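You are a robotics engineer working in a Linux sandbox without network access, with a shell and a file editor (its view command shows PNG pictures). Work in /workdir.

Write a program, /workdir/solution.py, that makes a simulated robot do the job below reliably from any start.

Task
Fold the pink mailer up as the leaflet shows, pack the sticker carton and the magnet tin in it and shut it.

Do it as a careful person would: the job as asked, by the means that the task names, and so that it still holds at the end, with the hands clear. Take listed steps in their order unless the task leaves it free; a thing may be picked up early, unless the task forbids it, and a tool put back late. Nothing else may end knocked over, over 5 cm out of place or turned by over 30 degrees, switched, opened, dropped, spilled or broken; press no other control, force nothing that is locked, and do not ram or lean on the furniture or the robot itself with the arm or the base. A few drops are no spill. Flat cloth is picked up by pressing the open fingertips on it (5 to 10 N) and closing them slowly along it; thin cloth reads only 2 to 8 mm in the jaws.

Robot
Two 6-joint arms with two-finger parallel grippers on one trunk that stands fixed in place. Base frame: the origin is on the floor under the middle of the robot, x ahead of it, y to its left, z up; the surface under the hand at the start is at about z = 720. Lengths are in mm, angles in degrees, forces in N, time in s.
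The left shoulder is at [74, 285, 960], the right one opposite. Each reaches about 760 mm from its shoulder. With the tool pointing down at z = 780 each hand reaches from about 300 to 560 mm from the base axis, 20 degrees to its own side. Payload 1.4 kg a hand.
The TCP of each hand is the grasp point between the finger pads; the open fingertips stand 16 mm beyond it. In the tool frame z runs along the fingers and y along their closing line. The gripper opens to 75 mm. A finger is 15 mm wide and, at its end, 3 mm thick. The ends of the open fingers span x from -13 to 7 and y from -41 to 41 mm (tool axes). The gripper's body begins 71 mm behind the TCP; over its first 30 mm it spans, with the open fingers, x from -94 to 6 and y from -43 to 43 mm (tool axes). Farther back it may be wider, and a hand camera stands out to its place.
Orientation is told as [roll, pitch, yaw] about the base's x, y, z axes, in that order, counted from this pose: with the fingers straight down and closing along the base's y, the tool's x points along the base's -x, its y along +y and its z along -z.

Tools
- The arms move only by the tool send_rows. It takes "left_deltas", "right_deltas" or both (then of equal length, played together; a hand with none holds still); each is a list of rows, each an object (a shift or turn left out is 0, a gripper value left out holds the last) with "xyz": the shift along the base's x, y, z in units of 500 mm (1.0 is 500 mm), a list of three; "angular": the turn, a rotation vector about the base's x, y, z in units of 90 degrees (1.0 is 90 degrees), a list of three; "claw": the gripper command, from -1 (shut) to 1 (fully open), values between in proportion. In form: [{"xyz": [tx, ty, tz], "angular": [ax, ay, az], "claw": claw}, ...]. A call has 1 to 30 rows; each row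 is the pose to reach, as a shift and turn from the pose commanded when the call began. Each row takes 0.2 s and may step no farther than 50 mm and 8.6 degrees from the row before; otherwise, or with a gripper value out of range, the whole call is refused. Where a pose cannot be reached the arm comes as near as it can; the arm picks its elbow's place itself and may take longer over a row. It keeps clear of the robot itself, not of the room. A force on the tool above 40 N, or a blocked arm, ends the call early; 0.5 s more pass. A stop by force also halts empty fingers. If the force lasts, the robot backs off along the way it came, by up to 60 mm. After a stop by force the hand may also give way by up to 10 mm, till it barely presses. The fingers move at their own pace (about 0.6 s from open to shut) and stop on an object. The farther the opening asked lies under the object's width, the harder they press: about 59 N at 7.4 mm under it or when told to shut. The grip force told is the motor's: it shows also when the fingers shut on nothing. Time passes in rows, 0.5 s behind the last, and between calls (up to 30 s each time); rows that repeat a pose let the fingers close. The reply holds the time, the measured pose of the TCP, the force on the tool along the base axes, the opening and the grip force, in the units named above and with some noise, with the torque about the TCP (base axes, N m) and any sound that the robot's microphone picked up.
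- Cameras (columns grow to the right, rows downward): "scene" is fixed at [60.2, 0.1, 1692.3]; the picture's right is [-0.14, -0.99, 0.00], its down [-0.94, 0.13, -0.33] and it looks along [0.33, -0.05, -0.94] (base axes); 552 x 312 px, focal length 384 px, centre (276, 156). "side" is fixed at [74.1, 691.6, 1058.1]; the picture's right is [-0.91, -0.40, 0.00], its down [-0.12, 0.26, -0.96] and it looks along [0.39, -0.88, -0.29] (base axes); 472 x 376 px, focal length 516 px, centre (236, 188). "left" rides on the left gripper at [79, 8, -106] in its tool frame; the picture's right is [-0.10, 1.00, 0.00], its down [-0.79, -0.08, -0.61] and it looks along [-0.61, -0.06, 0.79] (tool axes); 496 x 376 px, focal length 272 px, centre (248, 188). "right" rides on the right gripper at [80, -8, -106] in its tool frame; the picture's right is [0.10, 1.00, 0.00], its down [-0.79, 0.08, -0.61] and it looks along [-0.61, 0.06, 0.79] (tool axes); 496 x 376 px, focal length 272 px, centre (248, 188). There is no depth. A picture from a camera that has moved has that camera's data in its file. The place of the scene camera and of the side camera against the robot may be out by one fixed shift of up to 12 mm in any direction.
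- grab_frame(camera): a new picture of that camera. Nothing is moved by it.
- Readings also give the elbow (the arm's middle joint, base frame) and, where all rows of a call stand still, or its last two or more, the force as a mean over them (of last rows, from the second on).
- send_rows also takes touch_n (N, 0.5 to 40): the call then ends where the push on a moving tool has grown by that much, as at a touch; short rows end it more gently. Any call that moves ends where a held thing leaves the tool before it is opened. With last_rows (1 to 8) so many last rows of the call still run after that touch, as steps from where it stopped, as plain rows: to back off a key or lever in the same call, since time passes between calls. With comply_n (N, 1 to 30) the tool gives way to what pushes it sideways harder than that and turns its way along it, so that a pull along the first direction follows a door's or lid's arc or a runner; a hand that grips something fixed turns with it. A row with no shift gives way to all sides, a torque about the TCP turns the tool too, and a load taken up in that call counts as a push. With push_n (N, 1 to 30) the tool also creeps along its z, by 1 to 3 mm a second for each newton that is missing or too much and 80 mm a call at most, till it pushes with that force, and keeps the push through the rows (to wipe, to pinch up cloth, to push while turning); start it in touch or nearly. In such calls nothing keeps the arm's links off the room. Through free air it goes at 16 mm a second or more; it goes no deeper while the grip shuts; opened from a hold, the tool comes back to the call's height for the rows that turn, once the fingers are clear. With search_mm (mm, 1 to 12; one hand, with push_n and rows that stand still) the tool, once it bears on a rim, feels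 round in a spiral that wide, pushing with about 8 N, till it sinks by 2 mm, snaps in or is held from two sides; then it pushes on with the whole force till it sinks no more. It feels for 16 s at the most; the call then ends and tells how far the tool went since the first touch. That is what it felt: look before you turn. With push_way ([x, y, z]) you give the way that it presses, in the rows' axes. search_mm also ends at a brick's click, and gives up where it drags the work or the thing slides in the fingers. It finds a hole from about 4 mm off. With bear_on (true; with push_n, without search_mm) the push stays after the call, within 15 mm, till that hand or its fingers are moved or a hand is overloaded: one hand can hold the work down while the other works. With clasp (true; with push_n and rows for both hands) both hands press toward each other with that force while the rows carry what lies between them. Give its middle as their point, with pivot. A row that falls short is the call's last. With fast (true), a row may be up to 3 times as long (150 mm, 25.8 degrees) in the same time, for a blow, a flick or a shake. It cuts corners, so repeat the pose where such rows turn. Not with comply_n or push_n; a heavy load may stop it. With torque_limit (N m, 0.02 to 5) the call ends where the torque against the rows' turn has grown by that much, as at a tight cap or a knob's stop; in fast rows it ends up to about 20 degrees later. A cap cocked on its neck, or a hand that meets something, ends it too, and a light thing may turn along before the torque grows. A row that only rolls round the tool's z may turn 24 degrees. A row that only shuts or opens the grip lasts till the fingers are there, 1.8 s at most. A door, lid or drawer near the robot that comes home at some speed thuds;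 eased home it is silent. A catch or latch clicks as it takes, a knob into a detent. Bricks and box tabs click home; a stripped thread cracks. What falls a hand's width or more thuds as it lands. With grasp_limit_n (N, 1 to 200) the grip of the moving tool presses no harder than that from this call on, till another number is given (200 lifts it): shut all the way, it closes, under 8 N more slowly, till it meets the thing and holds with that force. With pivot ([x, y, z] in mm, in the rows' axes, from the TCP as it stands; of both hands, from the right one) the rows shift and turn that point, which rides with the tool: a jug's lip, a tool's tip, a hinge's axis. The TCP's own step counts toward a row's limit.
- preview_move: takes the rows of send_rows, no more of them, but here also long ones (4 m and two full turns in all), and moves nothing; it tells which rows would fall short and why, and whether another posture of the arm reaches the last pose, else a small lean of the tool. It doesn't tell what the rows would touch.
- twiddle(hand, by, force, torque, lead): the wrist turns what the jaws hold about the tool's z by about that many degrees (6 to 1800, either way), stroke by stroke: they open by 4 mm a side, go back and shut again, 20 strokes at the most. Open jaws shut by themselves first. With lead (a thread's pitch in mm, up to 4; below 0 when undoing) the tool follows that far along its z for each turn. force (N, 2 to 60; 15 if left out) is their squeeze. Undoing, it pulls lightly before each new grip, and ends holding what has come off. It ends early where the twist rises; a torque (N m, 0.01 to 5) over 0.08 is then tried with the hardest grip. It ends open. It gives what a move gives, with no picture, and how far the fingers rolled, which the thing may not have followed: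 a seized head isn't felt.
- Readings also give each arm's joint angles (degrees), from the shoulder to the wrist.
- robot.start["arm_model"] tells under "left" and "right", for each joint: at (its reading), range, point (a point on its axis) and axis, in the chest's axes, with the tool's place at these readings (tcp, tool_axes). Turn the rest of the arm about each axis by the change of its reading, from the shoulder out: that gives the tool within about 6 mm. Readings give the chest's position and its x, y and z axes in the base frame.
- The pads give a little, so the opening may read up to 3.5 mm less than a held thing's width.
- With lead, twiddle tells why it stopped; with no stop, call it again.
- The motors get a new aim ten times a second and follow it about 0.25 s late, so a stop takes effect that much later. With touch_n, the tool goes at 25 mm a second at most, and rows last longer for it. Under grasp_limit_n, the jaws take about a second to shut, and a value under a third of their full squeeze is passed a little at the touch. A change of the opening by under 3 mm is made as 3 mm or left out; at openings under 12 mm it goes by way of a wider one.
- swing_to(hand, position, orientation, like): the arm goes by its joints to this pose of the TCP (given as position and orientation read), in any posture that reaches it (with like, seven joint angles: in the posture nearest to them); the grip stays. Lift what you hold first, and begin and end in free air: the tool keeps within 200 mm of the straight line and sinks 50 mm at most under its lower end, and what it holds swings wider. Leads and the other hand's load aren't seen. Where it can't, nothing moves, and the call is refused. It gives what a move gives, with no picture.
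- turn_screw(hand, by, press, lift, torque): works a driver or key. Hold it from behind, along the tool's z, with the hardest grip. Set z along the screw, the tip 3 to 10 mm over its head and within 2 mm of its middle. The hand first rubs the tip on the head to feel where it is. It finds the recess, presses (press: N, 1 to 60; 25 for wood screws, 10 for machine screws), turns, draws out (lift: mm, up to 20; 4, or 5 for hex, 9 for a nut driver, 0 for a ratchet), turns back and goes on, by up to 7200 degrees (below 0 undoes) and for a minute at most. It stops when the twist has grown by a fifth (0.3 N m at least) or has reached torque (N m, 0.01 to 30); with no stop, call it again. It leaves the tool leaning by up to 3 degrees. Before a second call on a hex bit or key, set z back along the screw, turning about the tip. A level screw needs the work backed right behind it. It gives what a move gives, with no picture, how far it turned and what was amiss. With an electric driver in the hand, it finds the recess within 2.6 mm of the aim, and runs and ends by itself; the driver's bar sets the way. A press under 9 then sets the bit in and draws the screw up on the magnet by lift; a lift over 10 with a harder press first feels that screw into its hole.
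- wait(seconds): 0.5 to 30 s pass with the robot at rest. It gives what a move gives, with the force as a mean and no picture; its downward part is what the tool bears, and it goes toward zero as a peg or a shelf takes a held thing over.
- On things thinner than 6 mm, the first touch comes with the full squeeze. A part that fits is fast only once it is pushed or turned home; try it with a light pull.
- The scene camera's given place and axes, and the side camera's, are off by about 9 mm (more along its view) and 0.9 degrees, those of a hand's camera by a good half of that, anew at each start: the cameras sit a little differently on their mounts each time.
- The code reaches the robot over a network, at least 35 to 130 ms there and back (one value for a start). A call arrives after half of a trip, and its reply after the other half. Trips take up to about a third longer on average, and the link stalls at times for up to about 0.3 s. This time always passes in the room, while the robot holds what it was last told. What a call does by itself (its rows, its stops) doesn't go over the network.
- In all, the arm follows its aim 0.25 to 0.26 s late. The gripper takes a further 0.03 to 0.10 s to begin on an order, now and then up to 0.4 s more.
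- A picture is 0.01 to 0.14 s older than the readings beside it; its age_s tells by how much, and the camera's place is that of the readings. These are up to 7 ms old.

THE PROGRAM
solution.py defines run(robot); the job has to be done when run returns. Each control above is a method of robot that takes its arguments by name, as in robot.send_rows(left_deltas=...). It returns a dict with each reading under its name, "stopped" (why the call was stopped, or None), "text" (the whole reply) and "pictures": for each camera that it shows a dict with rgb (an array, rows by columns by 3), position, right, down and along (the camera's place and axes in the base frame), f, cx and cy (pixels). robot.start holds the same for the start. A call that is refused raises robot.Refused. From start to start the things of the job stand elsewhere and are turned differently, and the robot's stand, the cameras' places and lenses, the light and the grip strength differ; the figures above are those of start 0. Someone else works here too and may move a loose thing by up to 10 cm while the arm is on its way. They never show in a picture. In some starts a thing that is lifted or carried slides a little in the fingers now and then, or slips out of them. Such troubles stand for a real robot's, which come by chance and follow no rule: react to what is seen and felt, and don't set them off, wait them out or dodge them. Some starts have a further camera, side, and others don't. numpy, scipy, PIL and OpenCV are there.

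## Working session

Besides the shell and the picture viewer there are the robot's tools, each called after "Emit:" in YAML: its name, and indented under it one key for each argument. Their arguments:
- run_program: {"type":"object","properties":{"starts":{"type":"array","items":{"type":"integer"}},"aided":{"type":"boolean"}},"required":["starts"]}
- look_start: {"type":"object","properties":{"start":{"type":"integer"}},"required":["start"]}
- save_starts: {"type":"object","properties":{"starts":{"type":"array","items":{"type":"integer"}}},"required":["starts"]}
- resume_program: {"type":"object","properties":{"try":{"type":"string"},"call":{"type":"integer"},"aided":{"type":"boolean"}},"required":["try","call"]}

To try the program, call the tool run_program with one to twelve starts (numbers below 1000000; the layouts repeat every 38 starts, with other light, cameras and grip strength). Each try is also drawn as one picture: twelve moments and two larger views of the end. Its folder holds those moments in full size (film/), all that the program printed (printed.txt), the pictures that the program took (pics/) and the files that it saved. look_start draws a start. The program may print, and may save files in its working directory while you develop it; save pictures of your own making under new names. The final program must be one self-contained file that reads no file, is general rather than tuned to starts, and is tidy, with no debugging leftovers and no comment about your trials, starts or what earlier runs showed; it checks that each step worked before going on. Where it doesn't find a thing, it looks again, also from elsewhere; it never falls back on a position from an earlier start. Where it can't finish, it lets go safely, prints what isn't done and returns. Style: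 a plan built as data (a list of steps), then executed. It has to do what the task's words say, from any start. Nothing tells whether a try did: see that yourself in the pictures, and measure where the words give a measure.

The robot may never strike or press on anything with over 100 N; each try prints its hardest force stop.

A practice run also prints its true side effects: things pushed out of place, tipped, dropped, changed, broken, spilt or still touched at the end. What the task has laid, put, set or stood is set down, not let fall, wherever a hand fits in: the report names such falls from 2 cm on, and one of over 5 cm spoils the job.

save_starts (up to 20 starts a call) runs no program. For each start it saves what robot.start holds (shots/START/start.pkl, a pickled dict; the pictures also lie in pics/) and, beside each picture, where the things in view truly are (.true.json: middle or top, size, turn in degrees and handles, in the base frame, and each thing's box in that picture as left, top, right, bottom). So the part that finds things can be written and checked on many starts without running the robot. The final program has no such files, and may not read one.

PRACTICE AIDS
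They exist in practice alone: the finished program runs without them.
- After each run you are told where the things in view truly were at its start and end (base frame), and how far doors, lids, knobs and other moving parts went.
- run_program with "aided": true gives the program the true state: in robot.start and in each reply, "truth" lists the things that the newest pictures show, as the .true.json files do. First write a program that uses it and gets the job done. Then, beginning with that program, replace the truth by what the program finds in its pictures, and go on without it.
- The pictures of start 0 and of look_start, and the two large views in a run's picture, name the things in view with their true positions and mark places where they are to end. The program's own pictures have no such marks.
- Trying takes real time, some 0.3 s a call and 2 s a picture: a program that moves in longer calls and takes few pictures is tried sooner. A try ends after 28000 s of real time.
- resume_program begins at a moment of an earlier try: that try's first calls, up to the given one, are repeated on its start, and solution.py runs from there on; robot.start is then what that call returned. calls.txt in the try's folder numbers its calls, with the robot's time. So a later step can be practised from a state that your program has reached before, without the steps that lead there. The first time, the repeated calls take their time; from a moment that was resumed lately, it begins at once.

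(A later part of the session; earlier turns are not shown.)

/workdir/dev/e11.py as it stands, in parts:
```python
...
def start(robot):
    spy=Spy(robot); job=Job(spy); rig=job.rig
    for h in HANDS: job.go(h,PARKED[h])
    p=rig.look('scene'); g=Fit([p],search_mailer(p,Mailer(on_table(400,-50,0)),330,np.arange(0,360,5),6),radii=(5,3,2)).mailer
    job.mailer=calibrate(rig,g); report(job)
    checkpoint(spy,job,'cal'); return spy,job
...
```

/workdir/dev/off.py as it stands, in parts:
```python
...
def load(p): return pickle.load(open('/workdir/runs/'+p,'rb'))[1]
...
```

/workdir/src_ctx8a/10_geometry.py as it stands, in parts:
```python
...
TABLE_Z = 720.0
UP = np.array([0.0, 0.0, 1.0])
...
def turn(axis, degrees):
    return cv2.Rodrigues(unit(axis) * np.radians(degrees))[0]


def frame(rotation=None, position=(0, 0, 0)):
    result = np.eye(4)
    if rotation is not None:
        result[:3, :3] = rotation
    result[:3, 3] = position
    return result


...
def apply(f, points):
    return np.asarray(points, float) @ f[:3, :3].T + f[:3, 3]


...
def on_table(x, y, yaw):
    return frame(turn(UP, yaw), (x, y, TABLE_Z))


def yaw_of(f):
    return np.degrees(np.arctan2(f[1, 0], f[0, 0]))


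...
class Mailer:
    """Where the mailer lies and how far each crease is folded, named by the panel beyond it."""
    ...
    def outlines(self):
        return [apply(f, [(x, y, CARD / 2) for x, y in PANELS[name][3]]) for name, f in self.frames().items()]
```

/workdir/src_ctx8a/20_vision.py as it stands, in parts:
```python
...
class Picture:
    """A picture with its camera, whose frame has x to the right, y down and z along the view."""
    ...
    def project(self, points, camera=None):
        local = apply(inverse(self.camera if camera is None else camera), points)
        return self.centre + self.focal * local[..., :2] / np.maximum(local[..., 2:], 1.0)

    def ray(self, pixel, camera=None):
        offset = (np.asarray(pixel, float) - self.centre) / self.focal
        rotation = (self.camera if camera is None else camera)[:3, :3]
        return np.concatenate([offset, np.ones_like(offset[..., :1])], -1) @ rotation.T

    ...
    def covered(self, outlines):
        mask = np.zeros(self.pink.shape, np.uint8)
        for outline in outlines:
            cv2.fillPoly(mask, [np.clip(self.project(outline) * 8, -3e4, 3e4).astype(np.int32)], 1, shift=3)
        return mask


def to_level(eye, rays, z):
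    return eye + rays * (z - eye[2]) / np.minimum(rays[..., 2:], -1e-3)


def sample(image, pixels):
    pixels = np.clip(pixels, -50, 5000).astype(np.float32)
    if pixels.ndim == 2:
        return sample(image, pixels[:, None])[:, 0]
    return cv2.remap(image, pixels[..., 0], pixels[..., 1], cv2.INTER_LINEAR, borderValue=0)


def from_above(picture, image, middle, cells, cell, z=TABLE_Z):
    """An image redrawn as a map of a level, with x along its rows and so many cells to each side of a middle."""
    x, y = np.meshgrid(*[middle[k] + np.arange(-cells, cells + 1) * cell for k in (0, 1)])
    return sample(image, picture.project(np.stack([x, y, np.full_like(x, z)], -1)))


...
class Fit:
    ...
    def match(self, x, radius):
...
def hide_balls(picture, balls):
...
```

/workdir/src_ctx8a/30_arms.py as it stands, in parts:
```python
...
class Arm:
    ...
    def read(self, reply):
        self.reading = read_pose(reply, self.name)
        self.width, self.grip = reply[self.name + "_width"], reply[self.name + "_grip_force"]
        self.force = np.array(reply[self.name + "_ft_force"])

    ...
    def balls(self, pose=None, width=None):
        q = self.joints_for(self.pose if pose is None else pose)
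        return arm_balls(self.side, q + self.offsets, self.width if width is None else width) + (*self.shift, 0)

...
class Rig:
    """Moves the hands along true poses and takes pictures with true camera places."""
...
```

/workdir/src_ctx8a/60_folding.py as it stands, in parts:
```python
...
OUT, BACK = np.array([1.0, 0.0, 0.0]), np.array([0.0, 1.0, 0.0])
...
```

```bash
cd /workdir && cat dev/harness.py dev/x.py dev/e11.py dev/e18.py dev/e20.py dev/e21.py dev/e29.py dev/e31.py dev/e32.py dev/e33.py dev/dry.py dev/build.sh dev/b.sh dev/off.py
```

```text
# ================================================================ DEV HARNESS
import pickle, os, time, traceback
np.set_printoptions(suppress=True, linewidth=200, precision=1)
class Spy:
    def __init__(s, robot, n=0):
        s._r=robot; s.start=robot.start; s.n=n; s.log=[]; s.Refused=robot.Refused; s.truth=None; s.last=robot.start; s.verbose=False
    def __getattr__(s,name):
        f=getattr(s._r,name)
        def call(**k):
            r=f(**k); s.n+=1
            if 'truth' in r: s.truth=r['truth']
            if 'time_s' in r: s.last=r
            s.log.append((s.n,name,k,r))
            if r.get('stopped'): print('   [%d] stopped: %s'%(s.n,r['stopped']))
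            if 'time_s' in r:
                extra=[l for l in r['text'].split('\n') if not l.startswith(('time_s','left_','right_','chest','left joints','right joints','stopped','stops so far'))]
                if any(extra): print('   [%d]'%s.n,extra)
            return r
        return call
def truth_angles(spy):
    T={t['name'].replace('pink mailer','').strip():t for t in (spy.truth or [])}
    sh=lambda n:''.join(w[0] for w in n.split())
    m=T.get('')
    return (f"box {m['centre']} yaw {m['yaw']} tilt {m['tilt']} " if m else '')+' '.join(f"{sh(n)}={t['now']:.0f}" for n,t in sorted(T.items()) if 'now' in t)
def _reg():
    import sys,types
    m=types.ModuleType('<run_path>'); m.__dict__.update(globals()); sys.modules['<run_path>']=m
def checkpoint(spy,state,tag):
    _reg()
    rig=state.rig if hasattr(state,'rig') else state['rig']
    r=rig.robot; rig.robot=None
    pickle.dump((spy.n,state),open(f'ck_{spy.n:04d}.pkl','wb')); rig.robot=r
    print(f'== checkpoint {spy.n} {tag} t={spy.last["time_s"]}')
def restore(robot,path):
    _reg()
    n,state=pickle.load(open('/workdir/runs/'+path,'rb')); spy=Spy(robot,n)
    state.rig.robot=spy; state.rig.__dict__.setdefault('clicks',0)
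    return spy,state
def st(rig,box,h,tag=''):
    a=rig.arms[h]; I=inverse(box)
    print(f'[{rig.robot.n}]',tag,h,'tip',apply(I,a.tip),'aim',apply(I,apply(a.aim,TIP)),'F',I[:3,:3]@a.force,'w',a.width)
def snap(rig,tag='',cams=('scene',)):
    for c in cams: rig.robot.grab_frame(camera=c)
    print(f'[{rig.robot.n}]',tag,truth_angles(rig.robot))
def tr(spy):
    T={t['name'].replace('pink mailer','').strip():t for t in (spy.truth or [])}
    sh=lambda n:''.join(w[0] for w in n.split())
    return {sh(n):t['now'] for n,t in T.items() if 'now' in t}
KLOG=[]
_take=Rig.take
_send=Rig.send
def _send2(self,rows,options):
    r=_send(self,rows,options); rep=self.robot.last
    for h,a in self.arms.items(): KLOG.append((h,a.command.copy(),a.reading.copy(),np.array(rep[h+'_ft_force']),np.array(rep[h+'_torque']),np.array(rep[h+'_joint angles']),h in rows))
    job=getattr(self.robot,'__dict__',{}).get('trace')
    if job:
        I=inverse(job.mailer.place); f=lambda v:'('+','.join('%.0f'%x for x in v)+')'; g=lambda v:'(%.0f,%.0f,%.1f)'%tuple(v)
        print('  %d'%self.robot.n,*['%s%s w%s F%s'%(h[0],g(apply(I,self.arms[h].tip)),'%.1f g%.0f'%(self.arms[h].width,self.arms[h].grip) if self.arms[h].grip>2 and self.arms[h].width>1 else '%.0f'%self.arms[h].width,f(I[:3,:3]@self.arms[h].push())) for h in rows],'|',changes(self.robot))
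    return r
_SEEN={}
def changes(spy):
    T={t['name']:t for t in (spy.truth or [])}; now=dict(tr(spy)); out=[]
    m=T.get('pink mailer')
    if m: now.update(x=m['centre'][0],y=m['centre'][1],yaw=m['yaw'],tilt=m['tilt'])
        if abs(v-_SEEN.get(k,0))>=1.5: out.append('%s=%.0f'%(k,v)); _SEEN[k]=v
    return ' '.join(out)
Rig.send=_send2
def spring(a):
    qc=arm_joints(a.side,a.command); q=arm_joints(a.side,a.reading)
    tip=apply(arm_links(a.side,q)[-1],TIP)
    J=np.array([apply(arm_links(a.side,q+.01*s)[-1],TIP)-tip for s in np.eye(6)])/np.radians(.01)
    tau=np.radians(qc-q)*JOINT_STIFFNESS; W=1/np.array([4,5,4,1,.7,.5])
    return np.linalg.lstsq(J*W[:,None],tau*W,rcond=None)[0]
def report(job,fit=None,tag=''):
    m=job.mailer; sh=lambda n:''.join(w[0] for w in n.split()) if ' ' in n else n
    print(f'[{job.rig.robot.n}]',tag,'seen',m.place[:2,3],round(yaw_of(m.place),1),' '.join(f'{sh(n)}={a:.0f}' for n,a in m.angles.items() if a),'' if fit is None else f'share {fit.share():.2f} n {fit.found.sum()}')
    print('     true',' '.join(w for w in truth_angles(job.rig.robot).split() if not w.endswith(('=0','=-0'))))
def overlay(fit,name):
    ims=[]
    for p,c,mk in zip(fit.pictures,fit.cameras,fit.marks):
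        im=cv2.resize((p.rgb*(0.6+0.4*p.free[...,None]))[:,:,::-1].astype(np.uint8),None,fx=2,fy=2,interpolation=cv2.INTER_CUBIC)
        for o in fit.mailer.outlines(): cv2.polylines(im,[np.clip(2*p.project(o,c)+.5,-5e3,5e3).astype(np.int32)],True,(255,80,0),1)
        for px in mk[2]: cv2.circle(im,tuple((2*px+.5).astype(int).tolist()),1,(0,255,0),-1)
        u,v=np.clip(2*p.project(apply(fit.mailer.place,(0,20,40)),c),(300,300),np.array(im.shape[1::-1])-300).astype(int)
        ims.append(im[v-300:v+300,u-300:u+300])
    cv2.imwrite(name+'.png',np.hstack(ims))
def nz(spy): return ' '.join(w for w in truth_angles(spy).split() if not w.endswith(('=0','=-0')))
def true_state(job):
    t=tr(job.rig.robot); M={'fw':'front','bw':'back','l':'lid','tf':'tuck'}
    for s in ('left','right'): M.update({s[0]+k:s+' '+v for k,v in dict(fe='front ear',be='back ear',ow='outer',wt='top',iw='inner',lw='wing').items()})
    job.mailer=job.mailer.but({M[k]:v for k,v in t.items() if k in M})
def pinch_turn(job,hand,goal):
    m=job.mailer; fw=m.angles['front']
    k=Key(np.array([45,-FLOOR_Y,0])+ray(-BACK,fw,38),(12,90-fw,90),40)
    hand.reach(k,50); hand.rig.move({hand.name:[(hand.arm.aim,0.5)]},hold=3)
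    hand.rig.move({hand.name:[shifted(hand.pose(k,between(m.place,goal,s)),2*UP) for s in np.linspace(0,1,9)[1:]]},step=15,swing=6)
    job.mailer=m.but(place=goal); hand.rig.move({hand.name:[(hand.arm.aim,40)]},hold=2); hand.withdraw(60)
def look(job,tag,cams=('scene','left','right')):
    job.rig.robot.grab_frame(camera='scene'); true_state(job)
    spy=job.rig.robot; t=spy.__dict__.get('trace'); spy.trace=None
    for h in HANDS:
        if h in cams: job.watch(h)
    for c in cams[::-1]: spy.grab_frame(camera=c); true_state(job)
    fit=job.track(cams); report(job,fit,tag); checkpoint(spy,job,tag); spy.trace=t; return fit
def quiet(spy,f,*a):
    t=spy.__dict__.get('trace'); spy.trace=None; f(*a); spy.trace=t
_settle=Rig.settle
def _qs(self,*a,**k):
    t=self.robot.__dict__.get('trace'); self.robot.trace=None; _settle(self,*a,**k); self.robot.trace=t
Rig.settle=_qs
def loud(): Rig.settle=_settle
_go=Job.go
def _qg(self,*a,**k):
    t=self.rig.robot.__dict__.get('trace'); self.rig.robot.trace=None; _go(self,*a,**k); self.rig.robot.trace=t
Job.go=_qg
def lean_pose(arm,tip):
    best=None
    out=unit([tip[0]-60,tip[1]-300*arm.side,0])
    for o in range(0,36,5):
        T=tool_at(tip,-UP+np.tan(np.radians(o))*out+np.array([0,-.2*arm.side,0]),np.array([-1,.5*arm.side,0]))
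        sc=min(arm.margin(T),18)-o*.05
        if best is None or sc>best[0]: best=(sc,T)
    return best[1]
def drag(job,goal):
    rig=job.rig; box=job.mailer.place
    mid=between(box,goal,.5); pts={}
    for h,a in rig.arms.items():
        for d in range(190,60,-10):
            p=apply(inverse(mid),mid[:3,3]+(0,d*a.side,0))+(0,15,0)
            if all(panel_at(p[:2]+o)>0 for o in np.array([(0,0),(14,0),(-14,0),(0,14),(0,-14)])): break
        pts[h]=p
    P=lambda h,s: lean_pose(rig.arms[h],apply(between(box,goal,s),pts[h]))
    ends={h:(P(h,0),P(h,1)) for h in HANDS}
    Q=lambda h,s: shifted(between(*ends[h],s),apply(between(box,goal,s),pts[h])-apply(between(*ends[h],s),TIP))
    for h in HANDS: job.go(h,shifted(Q(h,0),(0,0,50)),0)
    rig.move({h:[shifted(Q(h,0),(0,0,14))] for h in HANDS})
    rig.move({h:[a.pressing(Q(h,0),(0,0,-6))] for h,a in rig.arms.items()},step=7)
    rig.move({h:[a.pressing(Q(h,s),(0,0,-6)) for s in np.linspace(0,1,7)[1:]] for h,a in rig.arms.items()},step=12)
    err={h:(apply(goal,pts[h])-a.tip)*[1,1,0] for h,a in rig.arms.items()}
    rig.move({h:[shifted(a.aim,err[h])] for h,a in rig.arms.items()},step=10)
    rig.move({h:[a.pose,shifted(a.pose,(0,0,50))] for h,a in rig.arms.items()})
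    job.mailer=job.mailer.but(place=goal); print('drag',pts,yaw_of(goal))
    report(job,job.track(('scene',)))
def start(robot):
    spy=Spy(robot); job=Job(spy); rig=job.rig
    for h in HANDS: job.go(h,PARKED[h])
    p=rig.look('scene'); g=Fit([p],search_mailer(p,Mailer(on_table(400,-50,0)),330,np.arange(0,360,5),6),radii=(5,3,2)).mailer
    job.mailer=calibrate(rig,g); report(job)
    checkpoint(spy,job,'cal'); return spy,job
def run(robot):
    spy,job=start(robot); rig=job.rig
    for k in range(5):
        e=-yaw_of(job.mailer.place)
        if abs(e)<3: break
        drag(job,on_table(420,-20,-e+np.clip(e*1.15,-50,50)))
    fit=job.track(); report(job,fit); overlay(fit,'o1'); box=job.mailer.place
    checkpoint(spy,job,'yaw0')
    r=rig.arms['right']; I=inverse(box); R=box[:3,:3]
    def F(a,z,t,w,X=-35):
        c=np.array([0,-np.cos(np.radians(t)),np.sin(np.radians(t))]); p=np.array([0,-np.sin(np.radians(t)),-np.cos(np.radians(t))])
        return box@tool_at(np.array([X,-56.5+a,z])+c*w/2,p,np.array([-1.,0,0]))
    def s(tag=''):
        T=I@r.pose; y=T[:3,1]*np.sign(T[1,1]); m=apply(T,TIP)
        print(tag,'A',(m+y*r.width/2)[1:],'B',(m-y*r.width/2)[1:],'w',r.width,'g',spy.last['right_grip_force'],'F',(I[:3,:3]@spring(r))[1:],'fw',tr(spy).get('fw'),truth_angles(spy)[:32])
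    job.go('left',PARKED['left'])
    job.go('right',F(11,50,-2,75),75); rig.move({'right':[F(11,12,-2,75)]}); rig.settle({'right':F(11,12,-2,75)}); spy.grab_frame(camera='scene')
    rig.move({'right':[F(11,-3,-2,75),r.pressing(F(11,0,-2,75),(0,0,-12))]},step=6); s('down')
    rig.move({'right':[(r.pressing(F(11,0,-2,70),(0,0,-12)),0)]},hold=4,grasp_limit_n=10); s('shut')
    w=r.width
    for t in (-2,4,8,12,16,24,32,40):
        rig.move({'right':[(r.pressing(F(9,0,t,w),(0,0,-22)),0)]},step=6,swing=4); s(t)
    spy.grab_frame(camera='side');spy.grab_frame(camera='scene')
    rig.move({'right':[(r.pressing(F(9,0,40,w),(0,0,-8)),75)]},hold=2); s('open')
    rig.move({'right':[(F(9,40,40,w),75)]},hold=2,grasp_limit_n=200); s('up')
def run(robot):
    spy,job=restore(robot,'025_start19/ck_0071.pkl'); rig=job.rig; snap(rig); spy.trace=job
    L,R=Hand(job,'left',-1),Hand(job,'right',-1)
    raise_front(job,L,R); look(job,'front')
    raise_back(job,R,L); look(job,'back')
def run(robot):
    spy,job=restore(robot,'043_start19/ck_0117.pkl'); rig=job.rig; snap(rig); spy.trace=job
    L,R=Hand(job,'left',-1),Hand(job,'right',-1)
    raise_back(job,R,L); look(job,'back')
    job.go('right',PARKED['right']); quiet(spy,pinch_turn,job,L,on_table(420,0,-90)); look(job,'turned')
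    L,R=Hand(job,'left'),Hand(job,'right')
    for w,h in ((R,L),(L,R)):
        quiet(spy,hold_floor,h); fold_ear(job,w,'back'); fold_ear(job,w,'front'); w.withdraw(); h.withdraw(); look(job,'ears')
def run(robot):
    spy,job=restore(robot,'044_start19/ck_0246.pkl'); rig=job.rig; snap(rig); spy.trace=job
    L,R=Hand(job,'left'),Hand(job,'right')
    hold_ear(job,L); look(job,'held',('scene','right'))
    peel(R,156*OUT,OUT,61)
    R.stroke([cup(12,25,0,30,-2*OUT,48)])
    R.follow([cup(25,30,0,50),cup(50,35,0,52),cup(68,40,30,55),cup(80,50,55,55),cup(85,65,62,55),cup(86,80),cup(87,95),cup(87,110)])
    snap(rig,'',('side','scene')); checkpoint(spy,job,'half')
    R.follow([cup(88,125),cup(90,140),cup(90,155),cup(90,168)])
    R.stroke([cup(90,180,0.5,0)],hold=3); snap(rig,'',('side','scene')); checkpoint(spy,job,'squeezed')
    R.stroke([cup(90,180)._replace(width=30)],hold=2); R.withdraw(70)
    look(job,'side',('scene','right'))
def run(robot):
    spy,job=restore(robot,'053_start19/ck_0316.pkl'); rig=job.rig; snap(rig); true_state(job)
    L,R=Hand(job,'left'),Hand(job,'right')
    spy.trace=job
    quiet(spy,hold_beside,R); roll_side(job,L); job.go("left",PARKED["left"]); R.withdraw(80)
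    look(job,'sides')
def run(robot):
    spy,job=restore(robot,'058_start19/ck_0368.pkl'); rig=job.rig; snap(rig); true_state(job)
    job.mailer=job.mailer.but({'right top':88,'right back ear':90})
    L,R=Hand(job,'left'),Hand(job,'right')
    L.set_down(Key(np.array([88.5, 0, 63]), (0, 12, 0), 0, -20 * UP)); L.withdraw(30); job.go('right',PARKED['right'])
    hold_front(job,L,on_table(415,0,-105)); look(job,'held',('scene','right'))
    fold_tuck(job,R); look(job,'tuck',('scene','right'));  spy.trace=job
    fold_wing(job,R); look(job,'wing',('scene','right')); spy.trace=None
    job.go('right',PARKED['right']); L.withdraw(60,30); job.go('left',PARKED['left'])
    hold_front(job,R,on_table(415,0,-78)); look(job,'held',('scene','left'))
    fold_wing(job,L); look(job,'wing',('scene','left')); spy.trace=job
    flatten_wing(job,L); look(job,'flat',('scene','left'))
def run(robot):
    spy,job=restore(robot,'060_start19/ck_0468.pkl'); rig=job.rig; snap(rig); true_state(job)
    L,R=Hand(job,'left'),Hand(job,'right')
    spy.trace=job
    flatten_wing(job,L); spy.trace=None
    job.go('left',PARKED['left']); R.withdraw(60,30); job.go('right',PARKED['right'])
    hold_front(job,L,on_table(410,0,-103)); look(job,'held',('scene','right')); spy.trace=job
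    flatten_wing(job,R); spy.trace=None
    job.go('right',PARKED['right']); L.withdraw(60,30); look(job,'free',('scene','right'))
    hold_ridge(L); look(job,'ridge',('scene','right'));  spy.trace=job
    shut_lid(job,R); snap(rig,'',('side','scene')); checkpoint(spy,job,'pressed')
    R.withdraw(60); snap(rig,'',('side','scene'))
def run(robot):
    spy,job=restore(robot,'063_start19/ck_0541.pkl'); rig=job.rig; snap(rig); true_state(job)
    L,R=Hand(job,'left'),Hand(job,'right')
    hold_ridge(L); spy.trace=job; loud()
    shut_lid(job,R,L); snap(rig,'',('side','scene')); checkpoint(spy,job,'pressed')
    R.withdraw(90); snap(rig,'',('side','scene'))
"""kinematic dry run of solution.py (resumed experiments): catches crashes, reach and row limits"""
import sys,types,pickle,io,contextlib,os,traceback
os.makedirs('/tmp/dry',exist_ok=True); os.chdir('/tmp/dry')
m=types.ModuleType('<run_path>'); sys.modules['<run_path>']=m; exec(compile(open('/workdir/solution.py').read(),'solution.py','exec'),m.__dict__); g=m.__dict__
import numpy as np; R=g['Rotation']
class Refused(Exception): pass
class Mock:
    Refused=Refused
    def __init__(s): s.start=pickle.load(open('/workdir/shots/19/start.pkl','rb')); s.job=None; s.t=0; s.low=99
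    def reply(s):
        r={'time_s':s.t,'stopped':None,'text':''}
        for h in g['HANDS']:
            T=s.P[h]; r[h+'_position']=T[:3,3]; r[h+'_orientation']=R.from_matrix(T[:3,:3]@g['TOOL_DOWN'].T).as_euler('xyz',degrees=True)
            r[h+'_width']=s.W[h]; r[h+'_ft_force']=[0,0,0]; r[h+'_torque']=[0,0,0]; r[h+'_grip_force']=0; r[h+'_joint angles']=[0]*7
        return r
    def send_rows(s,**k):
        for h in g['HANDS']:
            T0=last=s.C[h]
            for row in k.get(h+'_deltas',[]):
                T=g['frame'](R.from_rotvec(np.array(row['angular'])*90,degrees=True).as_matrix()@T0[:3,:3],T0[:3,3]+500*np.array(row['xyz']))
                d,a=g['apart'](last,T)
                if d>50 or a>8.6: raise Refused(f'step {d:.0f} {a:.1f}')
                last=T; s.W[h]=(row['claw']+1)*37.5
            s.P[h]=last; s.C[h]=last
            dz=g['TABLE_Z']-g['apply'](s.job.arms[h].as_true(last),g['TIP'])[2]
            if dz>0: last=s.P[h]=g['shifted'](last,(0,0,dz))
            a=s.job.arms[h]; B=a.balls(a.as_true(last),s.W[h])
            if g['beam_gap'](B)<0: print('!! beam',h,round(g['beam_gap'](B)),[f.name+':'+str(f.lineno) for f in traceback.extract_stack() if 'solution' in f.filename][1:4],file=sys.stderr)
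        A=[a.balls(a.as_true(s.P[h]),s.W[h]) for h,a in s.job.arms.items()]
        if g['gap'](*A)<3: print('!! hands close %.0f'%g['gap'](*A),'call',s.job.rig.robot.n,file=sys.stderr)
        s.t+=.2*len(k.get('left_deltas') or k.get('right_deltas'))+.5
        return s.reply()
    def grab_frame(s,camera): return {'pictures':{camera:s.start['pictures'].get(camera,s.start['pictures']['scene'])}}
    def swing_to(s,**k): return s.reply()
    def wait(s,seconds): return s.reply()
mock=Mock(); _r=g['restore']
def restore(robot,path):
    spy,job=_r(robot,path); mock.job=job; mock.P={h:a.command.copy() for h,a in job.arms.items()}; mock.C=dict(mock.P); mock.W={h:a.width for h,a in job.arms.items()}; return spy,job
g['restore']=restore
def track(self,cameras=("scene","left","right"),*a,**k):
    for h in g['HANDS']:
        if h in cameras: self.watch(h)
g['Job'].track=track; g['overlay']=lambda *a:None; g['checkpoint']=lambda *a:None
out=io.StringIO()
try:
    with contextlib.redirect_stdout(out): g['run'](mock)
    print('dry ok t=%.0f'%mock.t,[l for l in out.getvalue().split('\n') if 'tight' in l])
except Exception: print(out.getvalue()[-300:]); print(traceback.format_exc()[-900:])
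#!/bin/bash
# build.sh [experiment file]: dev build ; no argument: final build
cd /workdir
if [ -n "$1" ]; then cat src/*.py dev/harness.py dev/x.py $1 > solution.py; else cat src/*.py > solution.py; fi
python3 -c "import ast;ast.parse(open('solution.py').read())"
#!/bin/bash
cd /workdir && dev/build.sh dev/$1.py && python3 dev/dry.py
import glob,sys,types,pickle
src=''.join(open(f).read() for f in sorted(glob.glob('/workdir/src/*.py')))
m=types.ModuleType('<run_path>'); exec(src,m.__dict__); sys.modules['<run_path>']=m; globals().update({k:v for k,v in m.__dict__.items() if not k.startswith('__')})
np.set_printoptions(suppress=True,linewidth=200,precision=1)
def load(p): return pickle.load(open('/workdir/runs/'+p,'rb'))[1]
def hand_pts(w,start=20):
    P=[]
    for z in np.arange(16-start,-61,-6.):
        x0,x1,t=[np.interp(-z,-FINGER[:,0],FINGER[:,k]) for k in (1,2,3)]
        for x in np.linspace(x0,x1,max(2,int((x1-x0)/10))):
            for s in (-1,1): P+=[(x,s*(w/2+t),z,0),(x,s*w/2,z,0)]
    for z in (-62,-71):
        for x in np.linspace(-94,6,9): P+=[(x,s*y,z,0) for s in(-1,1) for y in (0,20,43)]
    return np.vstack([P,HAND_BALLS])
def fine_card(mailer,skip=()):
    g=np.array([(x,y,CARD/2) for x in np.arange(-216,217,5.) for y in np.arange(-114,280,5.)]); p=panel_at(g[:,:2]).astype(int)-1
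    g=np.vstack([g,RIM_POINT+CARD/2*UP]); p=np.concatenate([p,RIM_PANEL]); k=(p>=0)&~np.isin(p,[NAMES.index(n) for n in skip])
    return placed(np.array(list(mailer.frames().values())),p[k],g[k]),p[k]
from scipy.spatial import cKDTree
class Card:
    def __init__(s,mailer,skip=()): pts,s.p=fine_card(mailer,skip); s.t=cKDTree(pts)
    def gap(s,pose,w,start=20):
        h=hand_pts(w,start); P=apply(pose,h[:,:3]); d,i=s.t.query(P); d=d-h[:,3]-1.3; k=d.argmin(); tb=(P[:,2]-h[:,3]).min()-TABLE_Z
        return (d[k],NAMES[s.p[i[k]]]) if d[k]<tb else (tb,'table')
def box_tool(place,s,tip,lean,pitch,roll=0):
    t=np.tan(np.radians([lean,pitch])); r=np.radians(roll)
    return place@tool_at(np.array(tip)*(s,1,1),(-s*t[0],t[1],-1),np.array([s*np.sin(r),-np.cos(r),0]))
```

```bash
cd /workdir && python3 -c "
import json
d=json.load(open('shots/3/pics/000_scene.true.json'))
for t in d['things']:
    if 'mailer' not in t['name'] or t['name']=='pink mailer': print(t)
"; cat v/top.py; cat v/crop.py; ls shots/3/pics
```

```text
{'name': 'pink mailer', 'centre': [448.0, 67.0, 721.0], 'size': [186.0, 113.0, 3.0], 'yaw': -108.0, 'tilt': 0, 'foot_top_z': [720.0, 723.0], 'box': [224, 112, 290, 181]}
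{'name': 'sticker carton', 'centre': [552.0, 317.0, 728.0], 'size': [75.0, 48.0, 17.0], 'yaw': 92.0, 'tilt': 0, 'foot_top_z': [720.0, 737.0], 'box': [198, 62, 227, 88]}
{'name': 'magnet tin', 'centre': [526.0, -316.0, 728.0], 'size': [54.0, 54.0, 17.0], 'yaw': -45.0, 'tilt': 0, 'foot_top_z': [720.0, 737.0], 'box': [368, 189, 388, 208]}
exec(open('/workdir/dev/off.py').read())
import json
ims=[]
for s in [int(a) for a in sys.argv[1:]]:
    st=pickle.load(open(f'/workdir/shots/{s}/start.pkl','rb')); p=Picture(st['pictures']['scene'])
    x,y=np.meshgrid(np.arange(1000,50,-4.),np.arange(750,-750,-4.),indexing='ij')
    im=sample(p.rgb,p.project(np.stack([x,y,np.full_like(x,720)],-1)))[:,:,::-1].astype(np.uint8).copy()
    for yy in range(-600,601,200): cv2.line(im,((750-yy)//4,0),((750-yy)//4,240),(0,255,255) if yy==0 else (90,90,90),1)
    for xx in range(200,1000,200): cv2.line(im,(0,(1000-xx)//4),(375,(1000-xx)//4),(0,255,255) if xx==400 else (90,90,90),1)
    cv2.putText(im,str(s),(3,14),0,.5,(255,255,0),1); ims.append(im)
while len(ims)%5: ims.append(ims[0]*0)
cv2.imwrite('/workdir/v/m.png',np.vstack([np.hstack(ims[i:i+5]) for i in range(0,len(ims),5)]))
exec(open('/workdir/dev/off.py').read())
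import json
rows={'sticker carton':[], 'magnet tin':[]}; big=[]
for s in range(38):
    st=pickle.load(open(f'/workdir/shots/{s}/start.pkl','rb'))
    for c in ('scene','left','right'):
        T={t['name']:t for t in json.load(open(f'/workdir/shots/{s}/pics/000_{c}.true.json'))['things']}
        im=np.asarray(st['pictures'][c]['rgb'])[:,:,::-1]
        for n in rows:
            if n in T and 'box' in T[n]:
                l,t,r,b=T[n]['box']; u,v=(l+r)//2,(t+b)//2; h=22 if c=='scene' else max(r-l,b-t)//2+12
                if h<u<im.shape[1]-h and h<v<im.shape[0]-h:
                    (rows[n] if c=='scene' else big).append(cv2.resize(im[v-h:v+h,u-h:u+h],(110,110) if c=='scene' else (220,220),interpolation=cv2.INTER_CUBIC))
out=[np.hstack(r[i:i+14]) for r in rows.values() for i in (0,14) if len(r)>=i+14]+[np.hstack(big[i:i+7]) for i in (0,7) if len(big)>=i+7]
cv2.imwrite('/workdir/v/m.png',np.vstack(out))
000_left.json
000_left.png
000_left.true.json
000_right.json
000_right.png
000_right.true.json
000_scene.json
000_scene.png
000_scene.true.json
000_side.json
000_side.png
000_side.true.json
```

```bash
cd /workdir && python3 v/crop.py && cp v/m.png v/m1.png && python3 v/top.py 0 1 2 3 4 5 6 7 8 9 10 11 12 13 14 15 16 17 18 19
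```

```text
(no output)
```

View /workdir/v/m1.png

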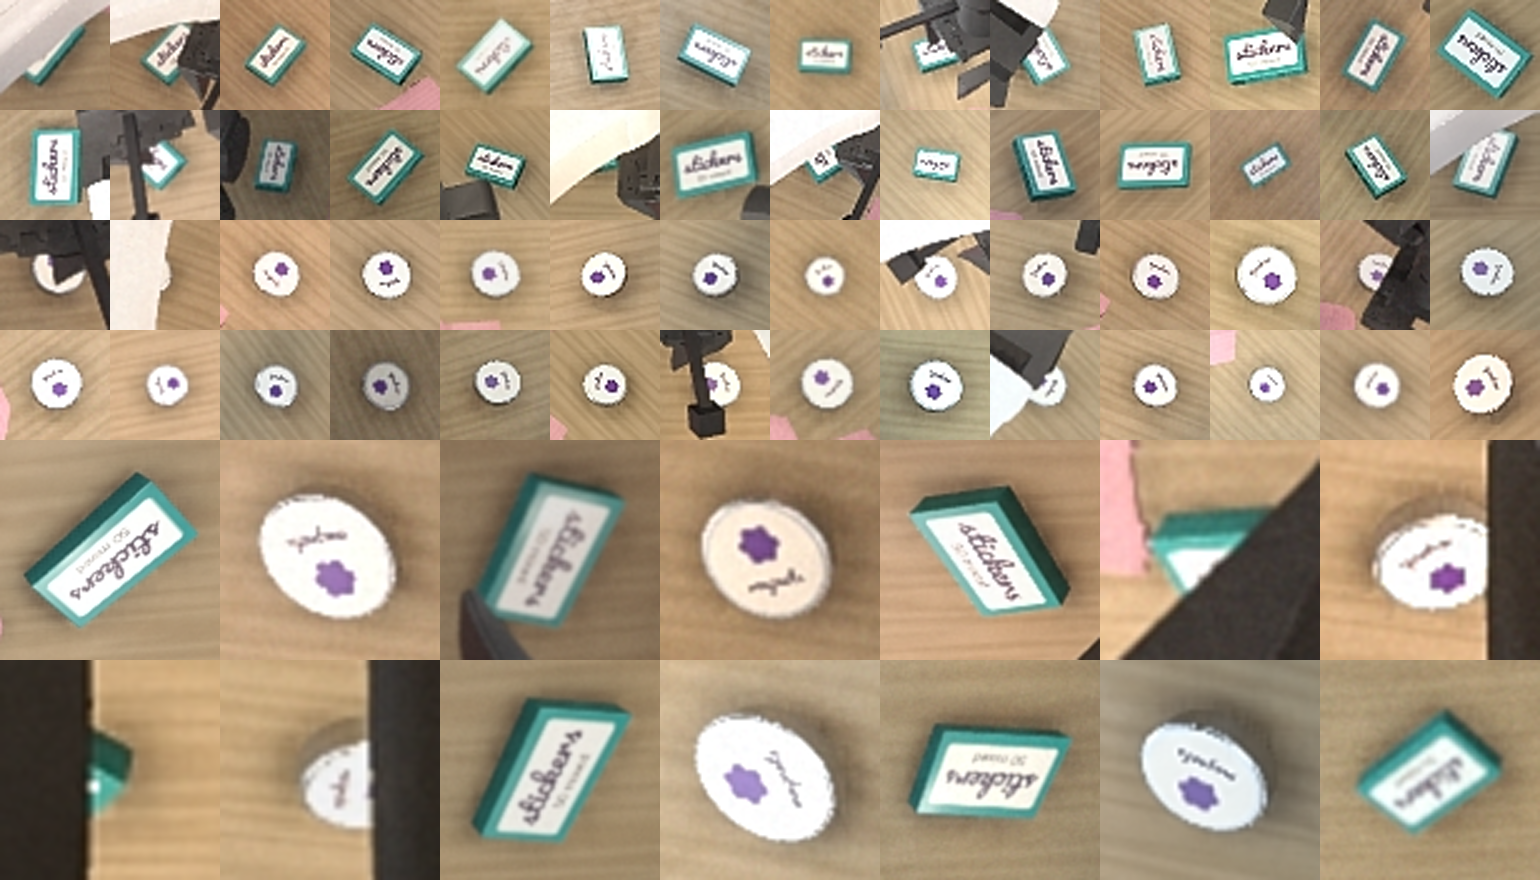

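View /workdir/v/m.png

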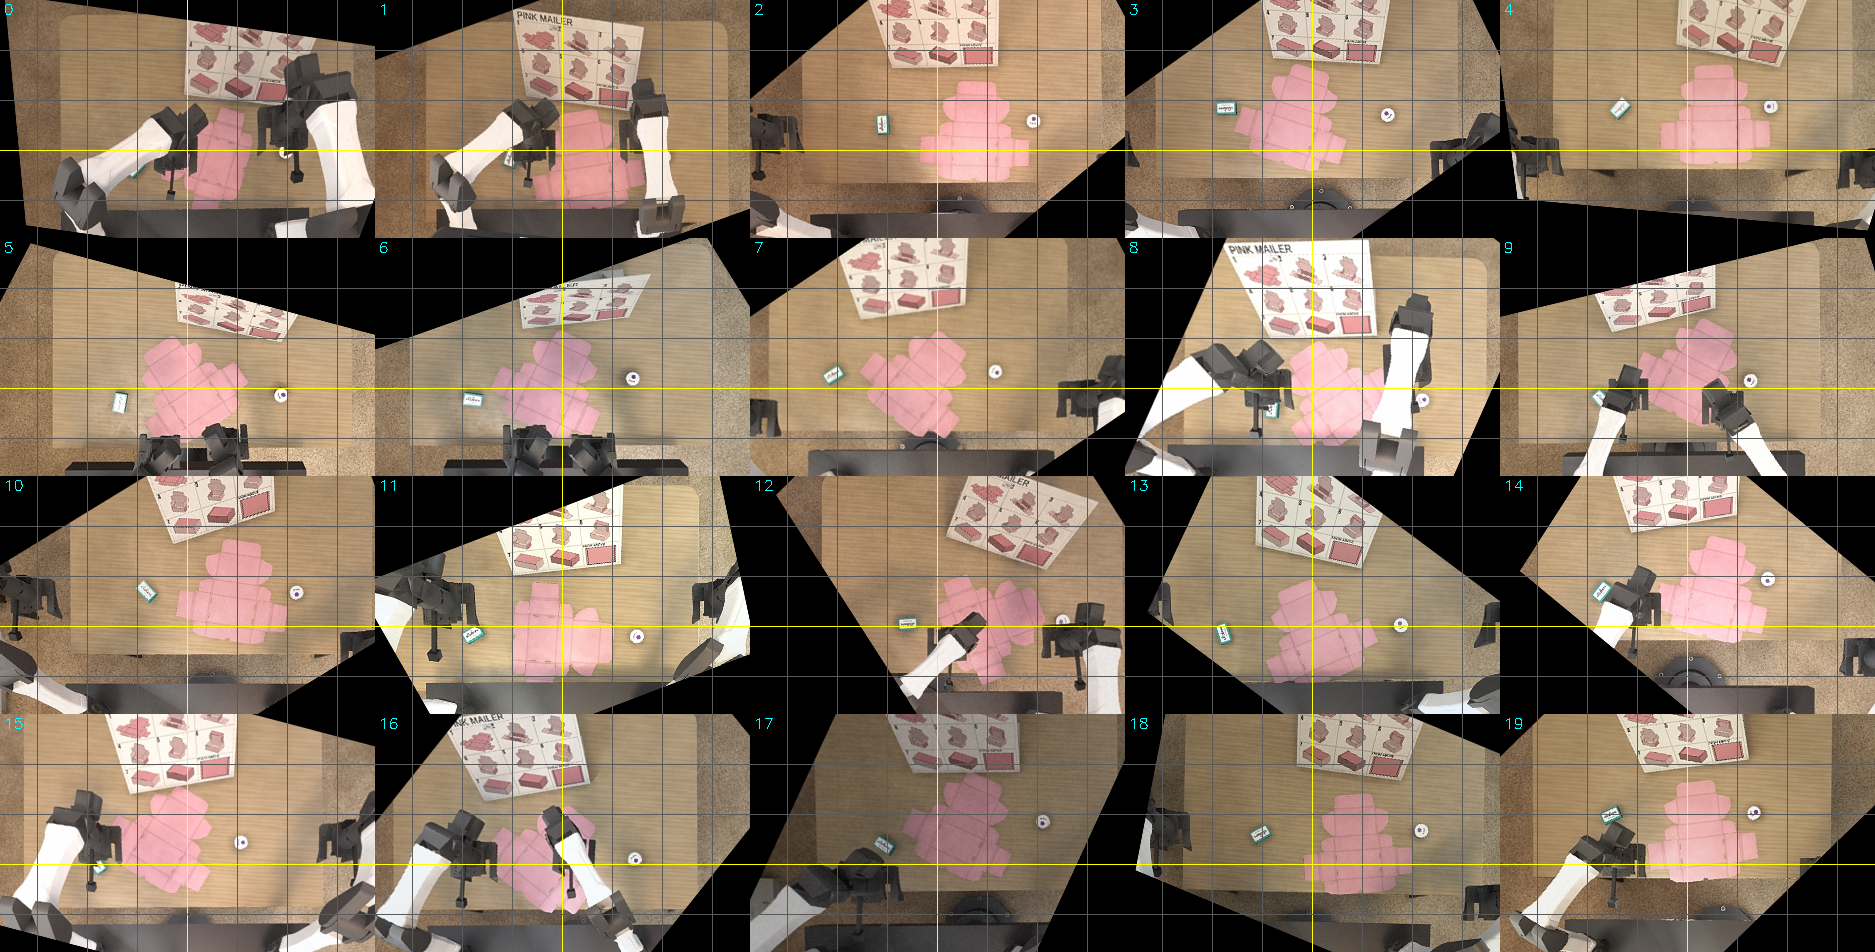

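```bash
cd /workdir && cat > src/25_things.py <<'EOF'

# ---------------------------------------------------------------- the other things

THING_HEIGHT = 17.0
THING_WIDTH = {"carton": 48.0, "tin": 54.0}
LEAFLET_WIDTH, LEAFLET_LEAN = 420.0, 62.0


def thing_layers(picture, name):
    """Images in which the parts of a thing's top stand out, each with values of about 0 to 1."""
    red, green, blue = np.moveaxis(picture.rgb, 2, 0)
    total = red + green + blue + 60
    if name == "carton":
        return np.clip((green - red) / total / 0.15, 0, 1), np.log(red + 40)
    return np.clip(((blue - green) / total - 0.05) / 0.08, 0, 1), np.log(np.maximum(green, 1.6 * (blue - green) + blue) + blue + 40)


def thing_patterns(name, yaw, cell):
    """What those images are weighted with, round the middle of the thing's top."""
    def zone(depth, least, most):
        inside = np.clip(0.5 + np.minimum(depth - least, most - depth) / cell, 0, 1)
        return (inside / inside.sum()).astype(np.float32)

    x, y = np.meshgrid(*[np.arange(-int(52 / cell), int(52 / cell) + 1) * cell] * 2)
    if name == "carton":
        along, across = np.abs(np.tensordot(turn(UP, -yaw)[:2, :2], [x, y], 1))
        out = np.maximum(along - 37.5, across - 24)
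        return zone(out, -5.5, 0) - zone(out, -30, -7), 0.5 * (zone(out, -10, -5.5) - zone(out, -5.5, -1.5))
    out = np.hypot(x, y) - 27
    return 3 * zone(out, -30, -6) - 3 * zone(out, -4, 8), zone(out, -5, 0) - zone(out, 0, 5)


def spot_thing(picture, name, middle, reach, level=TABLE_Z):
    """The place of a thing that lies on a level within a reach of a point, and how well it matches, up to about 1."""
    layers = [layer * picture.free + (1 - picture.free) * np.median(layer) for layer in thing_layers(picture, name)]
    yaw = 90.0
    for cell, spare, turns in ((3.0, int(reach / 3), np.arange(-90, 90, 10)), (1.0, 7, np.arange(-8, 9, 1))):
        maps = [from_above(picture, layer, middle, int(52 / cell) + spare, cell, level + THING_HEIGHT) for layer in layers]
        matches = []
        for angle in yaw + turns if name == "carton" else [0.0]:
            colour, edge = (cv2.matchTemplate(image, pattern, cv2.TM_CCORR)
                            for image, pattern in zip(maps, thing_patterns(name, angle, cell)))
            _, score, _, corner = cv2.minMaxLoc(np.minimum(colour, 0.3) + np.minimum(edge, 3 * colour))
            matches.append((score, angle, middle[:2] + (np.array(corner) - spare) * cell))
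        score, yaw, middle = max(matches, key=lambda match: match[0])
    return frame(turn(UP, yaw), (*middle, level)), score


def find_leaflet(picture, mailer):
    """The middle of the leaflet's foot, with x pointing away from the robot: the longest step from wood to paper."""
    free = picture.free * (1 - cv2.dilate(picture.covered(mailer.outlines()), np.ones((7, 7))))
    blue = np.log(picture.soft[..., 2] + 10)
    grid = np.stack(np.meshgrid(np.arange(-180, 220, 3.0), np.arange(-600, 601, 6.0), [0.0]), -1)[:, :, 0]
    best = (-np.inf, None)
    for yaw in np.arange(-36, 37, 1.5):
        pixels = picture.project(apply(on_table(670, 0, yaw), grid))
        shade, seen = sample(blue, pixels), sample(free, pixels) > 0.99
        step = (np.clip(shade[:, 4:] - shade[:, :-4], -0.3, 0.3) - 0.08) * seen[:, 4:] * seen[:, :-4]
        _, score, _, (column, row) = cv2.minMaxLoc(cv2.blur(step, (3, int(LEAFLET_WIDTH / 6))))
        if score > best[0]:
            best = (score, on_table(670, 0, yaw) @ frame(position=grid[row, column + 2]))
    return best[1] if best[0] > 0.04 else None
EOF
cat > v/det.py <<'EOF'
exec(open('/workdir/dev/off.py').read())
import json,time
ims=[]
for s in range(38):
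    st=pickle.load(open(f'/workdir/shots/{s}/start.pkl','rb')); 
    T={t['name']:t for t in json.load(open(f'/workdir/shots/{s}/pics/000_scene.true.json'))['things']}
    class Rb: start=st
    rig=Rig(Rb); p=Picture(st['pictures']['scene'])
    for a in rig.arms.values():
        try: hide_balls(p,a.balls())
        except Exception as e: print('balls',s,a.name)
    line=f'{s:2d}'
    t0=time.time()
    for n,N in (('carton','sticker carton'),('tin','magnet tin')):
        f,sc=spot_thing(p,n,np.array([450.,0]),560)
        t=T.get(N)
        line+=f'  {n} {sc:.2f} '+('hidden' if t is None else '%4.0f %4.0f'%tuple(f[:2,3]-t['centre'][:2])+(' %3.0f'%((yaw_of(f)-t['yaw']+90)%180-90) if n=='carton' else '')+' free %.1f'%sample(p.free,p.project(np.array([t['centre']])))[0])
    m=T.get('pink mailer'); M=Mailer(on_table(*m['centre'][:2],m['yaw'])) if m else Mailer(on_table(400,0,-90))
    lf=find_leaflet(p,M)
    line+='  leaflet '+('None' if lf is None else '%.0f %.0f %.0f'%(*lf[:2,3],yaw_of(lf)))+' blank %.0f %.0f %.0f'%(*M.place[:2,3],yaw_of(M.place))
    print(line)
    x,y=np.meshgrid(np.arange(1000,350,-4.),np.arange(500,-600,-4.),indexing='ij')
    im=sample(p.rgb,p.project(np.stack([x,y,np.full_like(x,720)],-1)))[:,:,::-1].astype(np.uint8).copy()
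    if lf is not None:
        P=apply(lf,[(0,-210,0),(0,210,0),ray(OUT,62,300)+(0,210,0),ray(OUT,62,300)+(0,-210,0)]); P=to_level(p.eye,P-p.eye,720)
        cv2.polylines(im,[np.int32(np.column_stack([(500-P[:,1])/4,(1000-P[:,0])/4]))],True,(255,0,0),1)
    cv2.putText(im,str(s),(3,14),0,.5,(255,255,0),1); ims.append(im)
while len(ims)%7: ims.append(ims[0]*0)
cv2.imwrite('/workdir/v/m.png',np.vstack([np.hstack(ims[i:i+7]) for i in range(0,len(ims),7)]))
EOF
python3 v/det.py
```

```text
 0  carton 0.37  -21   10   0 free 0.0  tin 0.01   -9   12 free 0.0  leaflet 600 -210 -6 blank 371 -136 -17
 1  carton 0.25  -18   -4  -2 free 0.0  tin 0.00 -500 -172 free 0.0  leaflet 589 -54 -9 blank 293 -98 -81
 2  carton 0.52  -11   -6   1 free 1.0  tin 0.76   -6   -4 free 1.0  leaflet 733 -24 0 blank 404 -142 -93
 3  carton 0.52   14   25   0 free 1.0  tin 0.82   12   20 free 1.0  leaflet 757 -43 -4 blank 448 67 -108
 4  carton 0.41   -6  -10  -5 free 1.0  tin 0.68   -4   -8 free 1.0  leaflet 778 -158 -12 blank 465 -100 -89
 5  carton 0.47  -15  -12   1 free 1.0  tin 0.91  -16   -7 free 1.0  leaflet 625 -156 -12 blank 362 -28 -56
 6  carton 0.45   -8   11   1 free 1.0  tin 0.84   -5    6 free 1.0  leaflet 659 -43 6 blank 359 61 -115
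 7  carton 0.47    1   23  -2 free 1.0  tin 0.53   -3   25 free 1.0  leaflet 702 101 7 blank 372 89 -128
 8  carton 0.19    7    6   5 free 0.5  tin 0.53    2    3 free 1.0  leaflet 605 -44 2 blank 316 -126 -56
 9  carton 0.35    5   25  -1 free 0.0  tin 0.80    8   20 free 1.0  leaflet 672 93 13 blank 396 -15 -117
10  carton 0.44    8  -28   0 free 1.0  tin 0.81   13  -29 free 1.0  leaflet 792 -143 18 blank 448 -149 -99
11  carton 0.52   17   24   1 free 1.0  tin 0.80   18   11 free 1.0  leaflet 627 -17 6 blank 332 65 176
12  carton 0.56  -14   12   0 free 1.0  tin 0.00 -546  -65 free 0.0  leaflet 693 -231 -20 blank 402 -155 -159
13  carton 0.60    3   15   1 free 1.0  tin 0.84   13    1 free 1.0  leaflet 677 17 -12 blank 293 -42 -68
14  carton 0.56   17   -1   0 free 1.0  tin 0.75   19   -9 free 1.0  leaflet 810 16 9 blank 455 -87 -104
15  carton 0.15   -4    1 -10 free 0.0  tin 0.62    0    9 free 1.0  leaflet 718 26 9 blank 444 112 -121
16  carton 0.09 -555  -81   5 free 0.0  tin 0.75   -7   14 free 1.0  leaflet 687 106 9 blank 382 79 -129
17  carton 0.51   11  -12   1 free 1.0  tin 0.74   21  -14 free 1.0  leaflet 769 -108 0 blank 470 -65 -115
18  carton 0.59   16   14  -2 free 1.0  tin 0.73   -2   14 free 1.0  leaflet 764 -139 -7 blank 396 -197 -84
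19  carton 0.56   18  -25   0 free 1.0  tin 0.81   16  -22 free 1.0  leaflet 792 -32 7 blank 436 -38 -84
20  carton 0.00 -441 -200   7 free 0.0  tin 0.31   -2  -22 free 0.6  leaflet 656 -59 -4 blank 278 -112 -94
21  carton 0.56    0   15   1 free 1.0  tin 0.69    0   15 free 1.0  leaflet 772 -129 -2 blank 448 -194 -107
22  carton 0.17  561 -222  63 free 0.0  tin 0.87   20   14 free 1.0  leaflet 726 -38 -13 blank 427 -3 -49
23  carton 0.10 -514  -51 -22 free 0.0  tin 0.00 -564 -148 free 0.0  leaflet 722 -34 -10 blank 336 -145 -94
24  carton 0.25 -451 -250  31 free 0.0  tin 0.81   17   -1 free 1.0  leaflet 706 -79 -16 blank 320 -9 -87
25  carton 0.45  -14    3   2 free 1.0  tin 0.67  -11   -2 free 1.0  leaflet 760 -200 7 blank 426 -136 -125
26  carton 0.00 -561 -293 -71 free 0.0  tin 0.66    9    0 free 1.0  leaflet 772 -38 -4 blank 468 32 -127
27  carton 0.58    1    9   0 free 1.0  tin 0.89   -3    3 free 1.0  leaflet 705 -53 -7 blank 460 -35 -48
28  carton 0.58   15   -4  -1 free 1.0  tin 0.71   14   -7 free 1.0  leaflet 762 -153 6 blank 469 -82 17
29  carton 0.43    5  -16  -1 free 1.0  tin 0.65   -1  -21 free 1.0  leaflet 761 8 -6 blank 437 -25 -75
30  carton 0.54    2   18  -1 free 1.0  tin 0.86    6   10 free 1.0  leaflet 652 72 0 blank 308 -44 -108
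31  carton 0.34    9  -16  -1 free 0.0  tin 0.00 -549  -95 free 0.0  leaflet 672 -257 -16 blank 292 -237 -68
32  carton 0.37    4  -14  -1 free 1.0  tin 0.89    7   -9 free 1.0  leaflet 710 19 -16 blank 367 -36 -74
33  carton 0.52   -7    9   0 free 1.0  tin 0.81   -6    4 free 1.0  leaflet 713 3 -21 blank 371 -144 143
34  carton 0.28    4  -26   2 free 1.0  tin 0.80   10  -31 free 1.0  leaflet 730 -107 16 blank 451 -116 -106
35  carton 0.58   -3    7   1 free 1.0  tin 0.79    6    2 free 1.0  leaflet 761 -139 7 blank 472 -175 -5
36  carton 0.09   48  -31  33 free 0.0  tin 0.75  -13   10 free 1.0  leaflet 697 26 15 blank 430 68 -174
37  carton 0.55   11   -9   0 free 1.0  tin 0.00 -529 -357 free 0.0  leaflet 674 42 -9 blank 408 34 128
```

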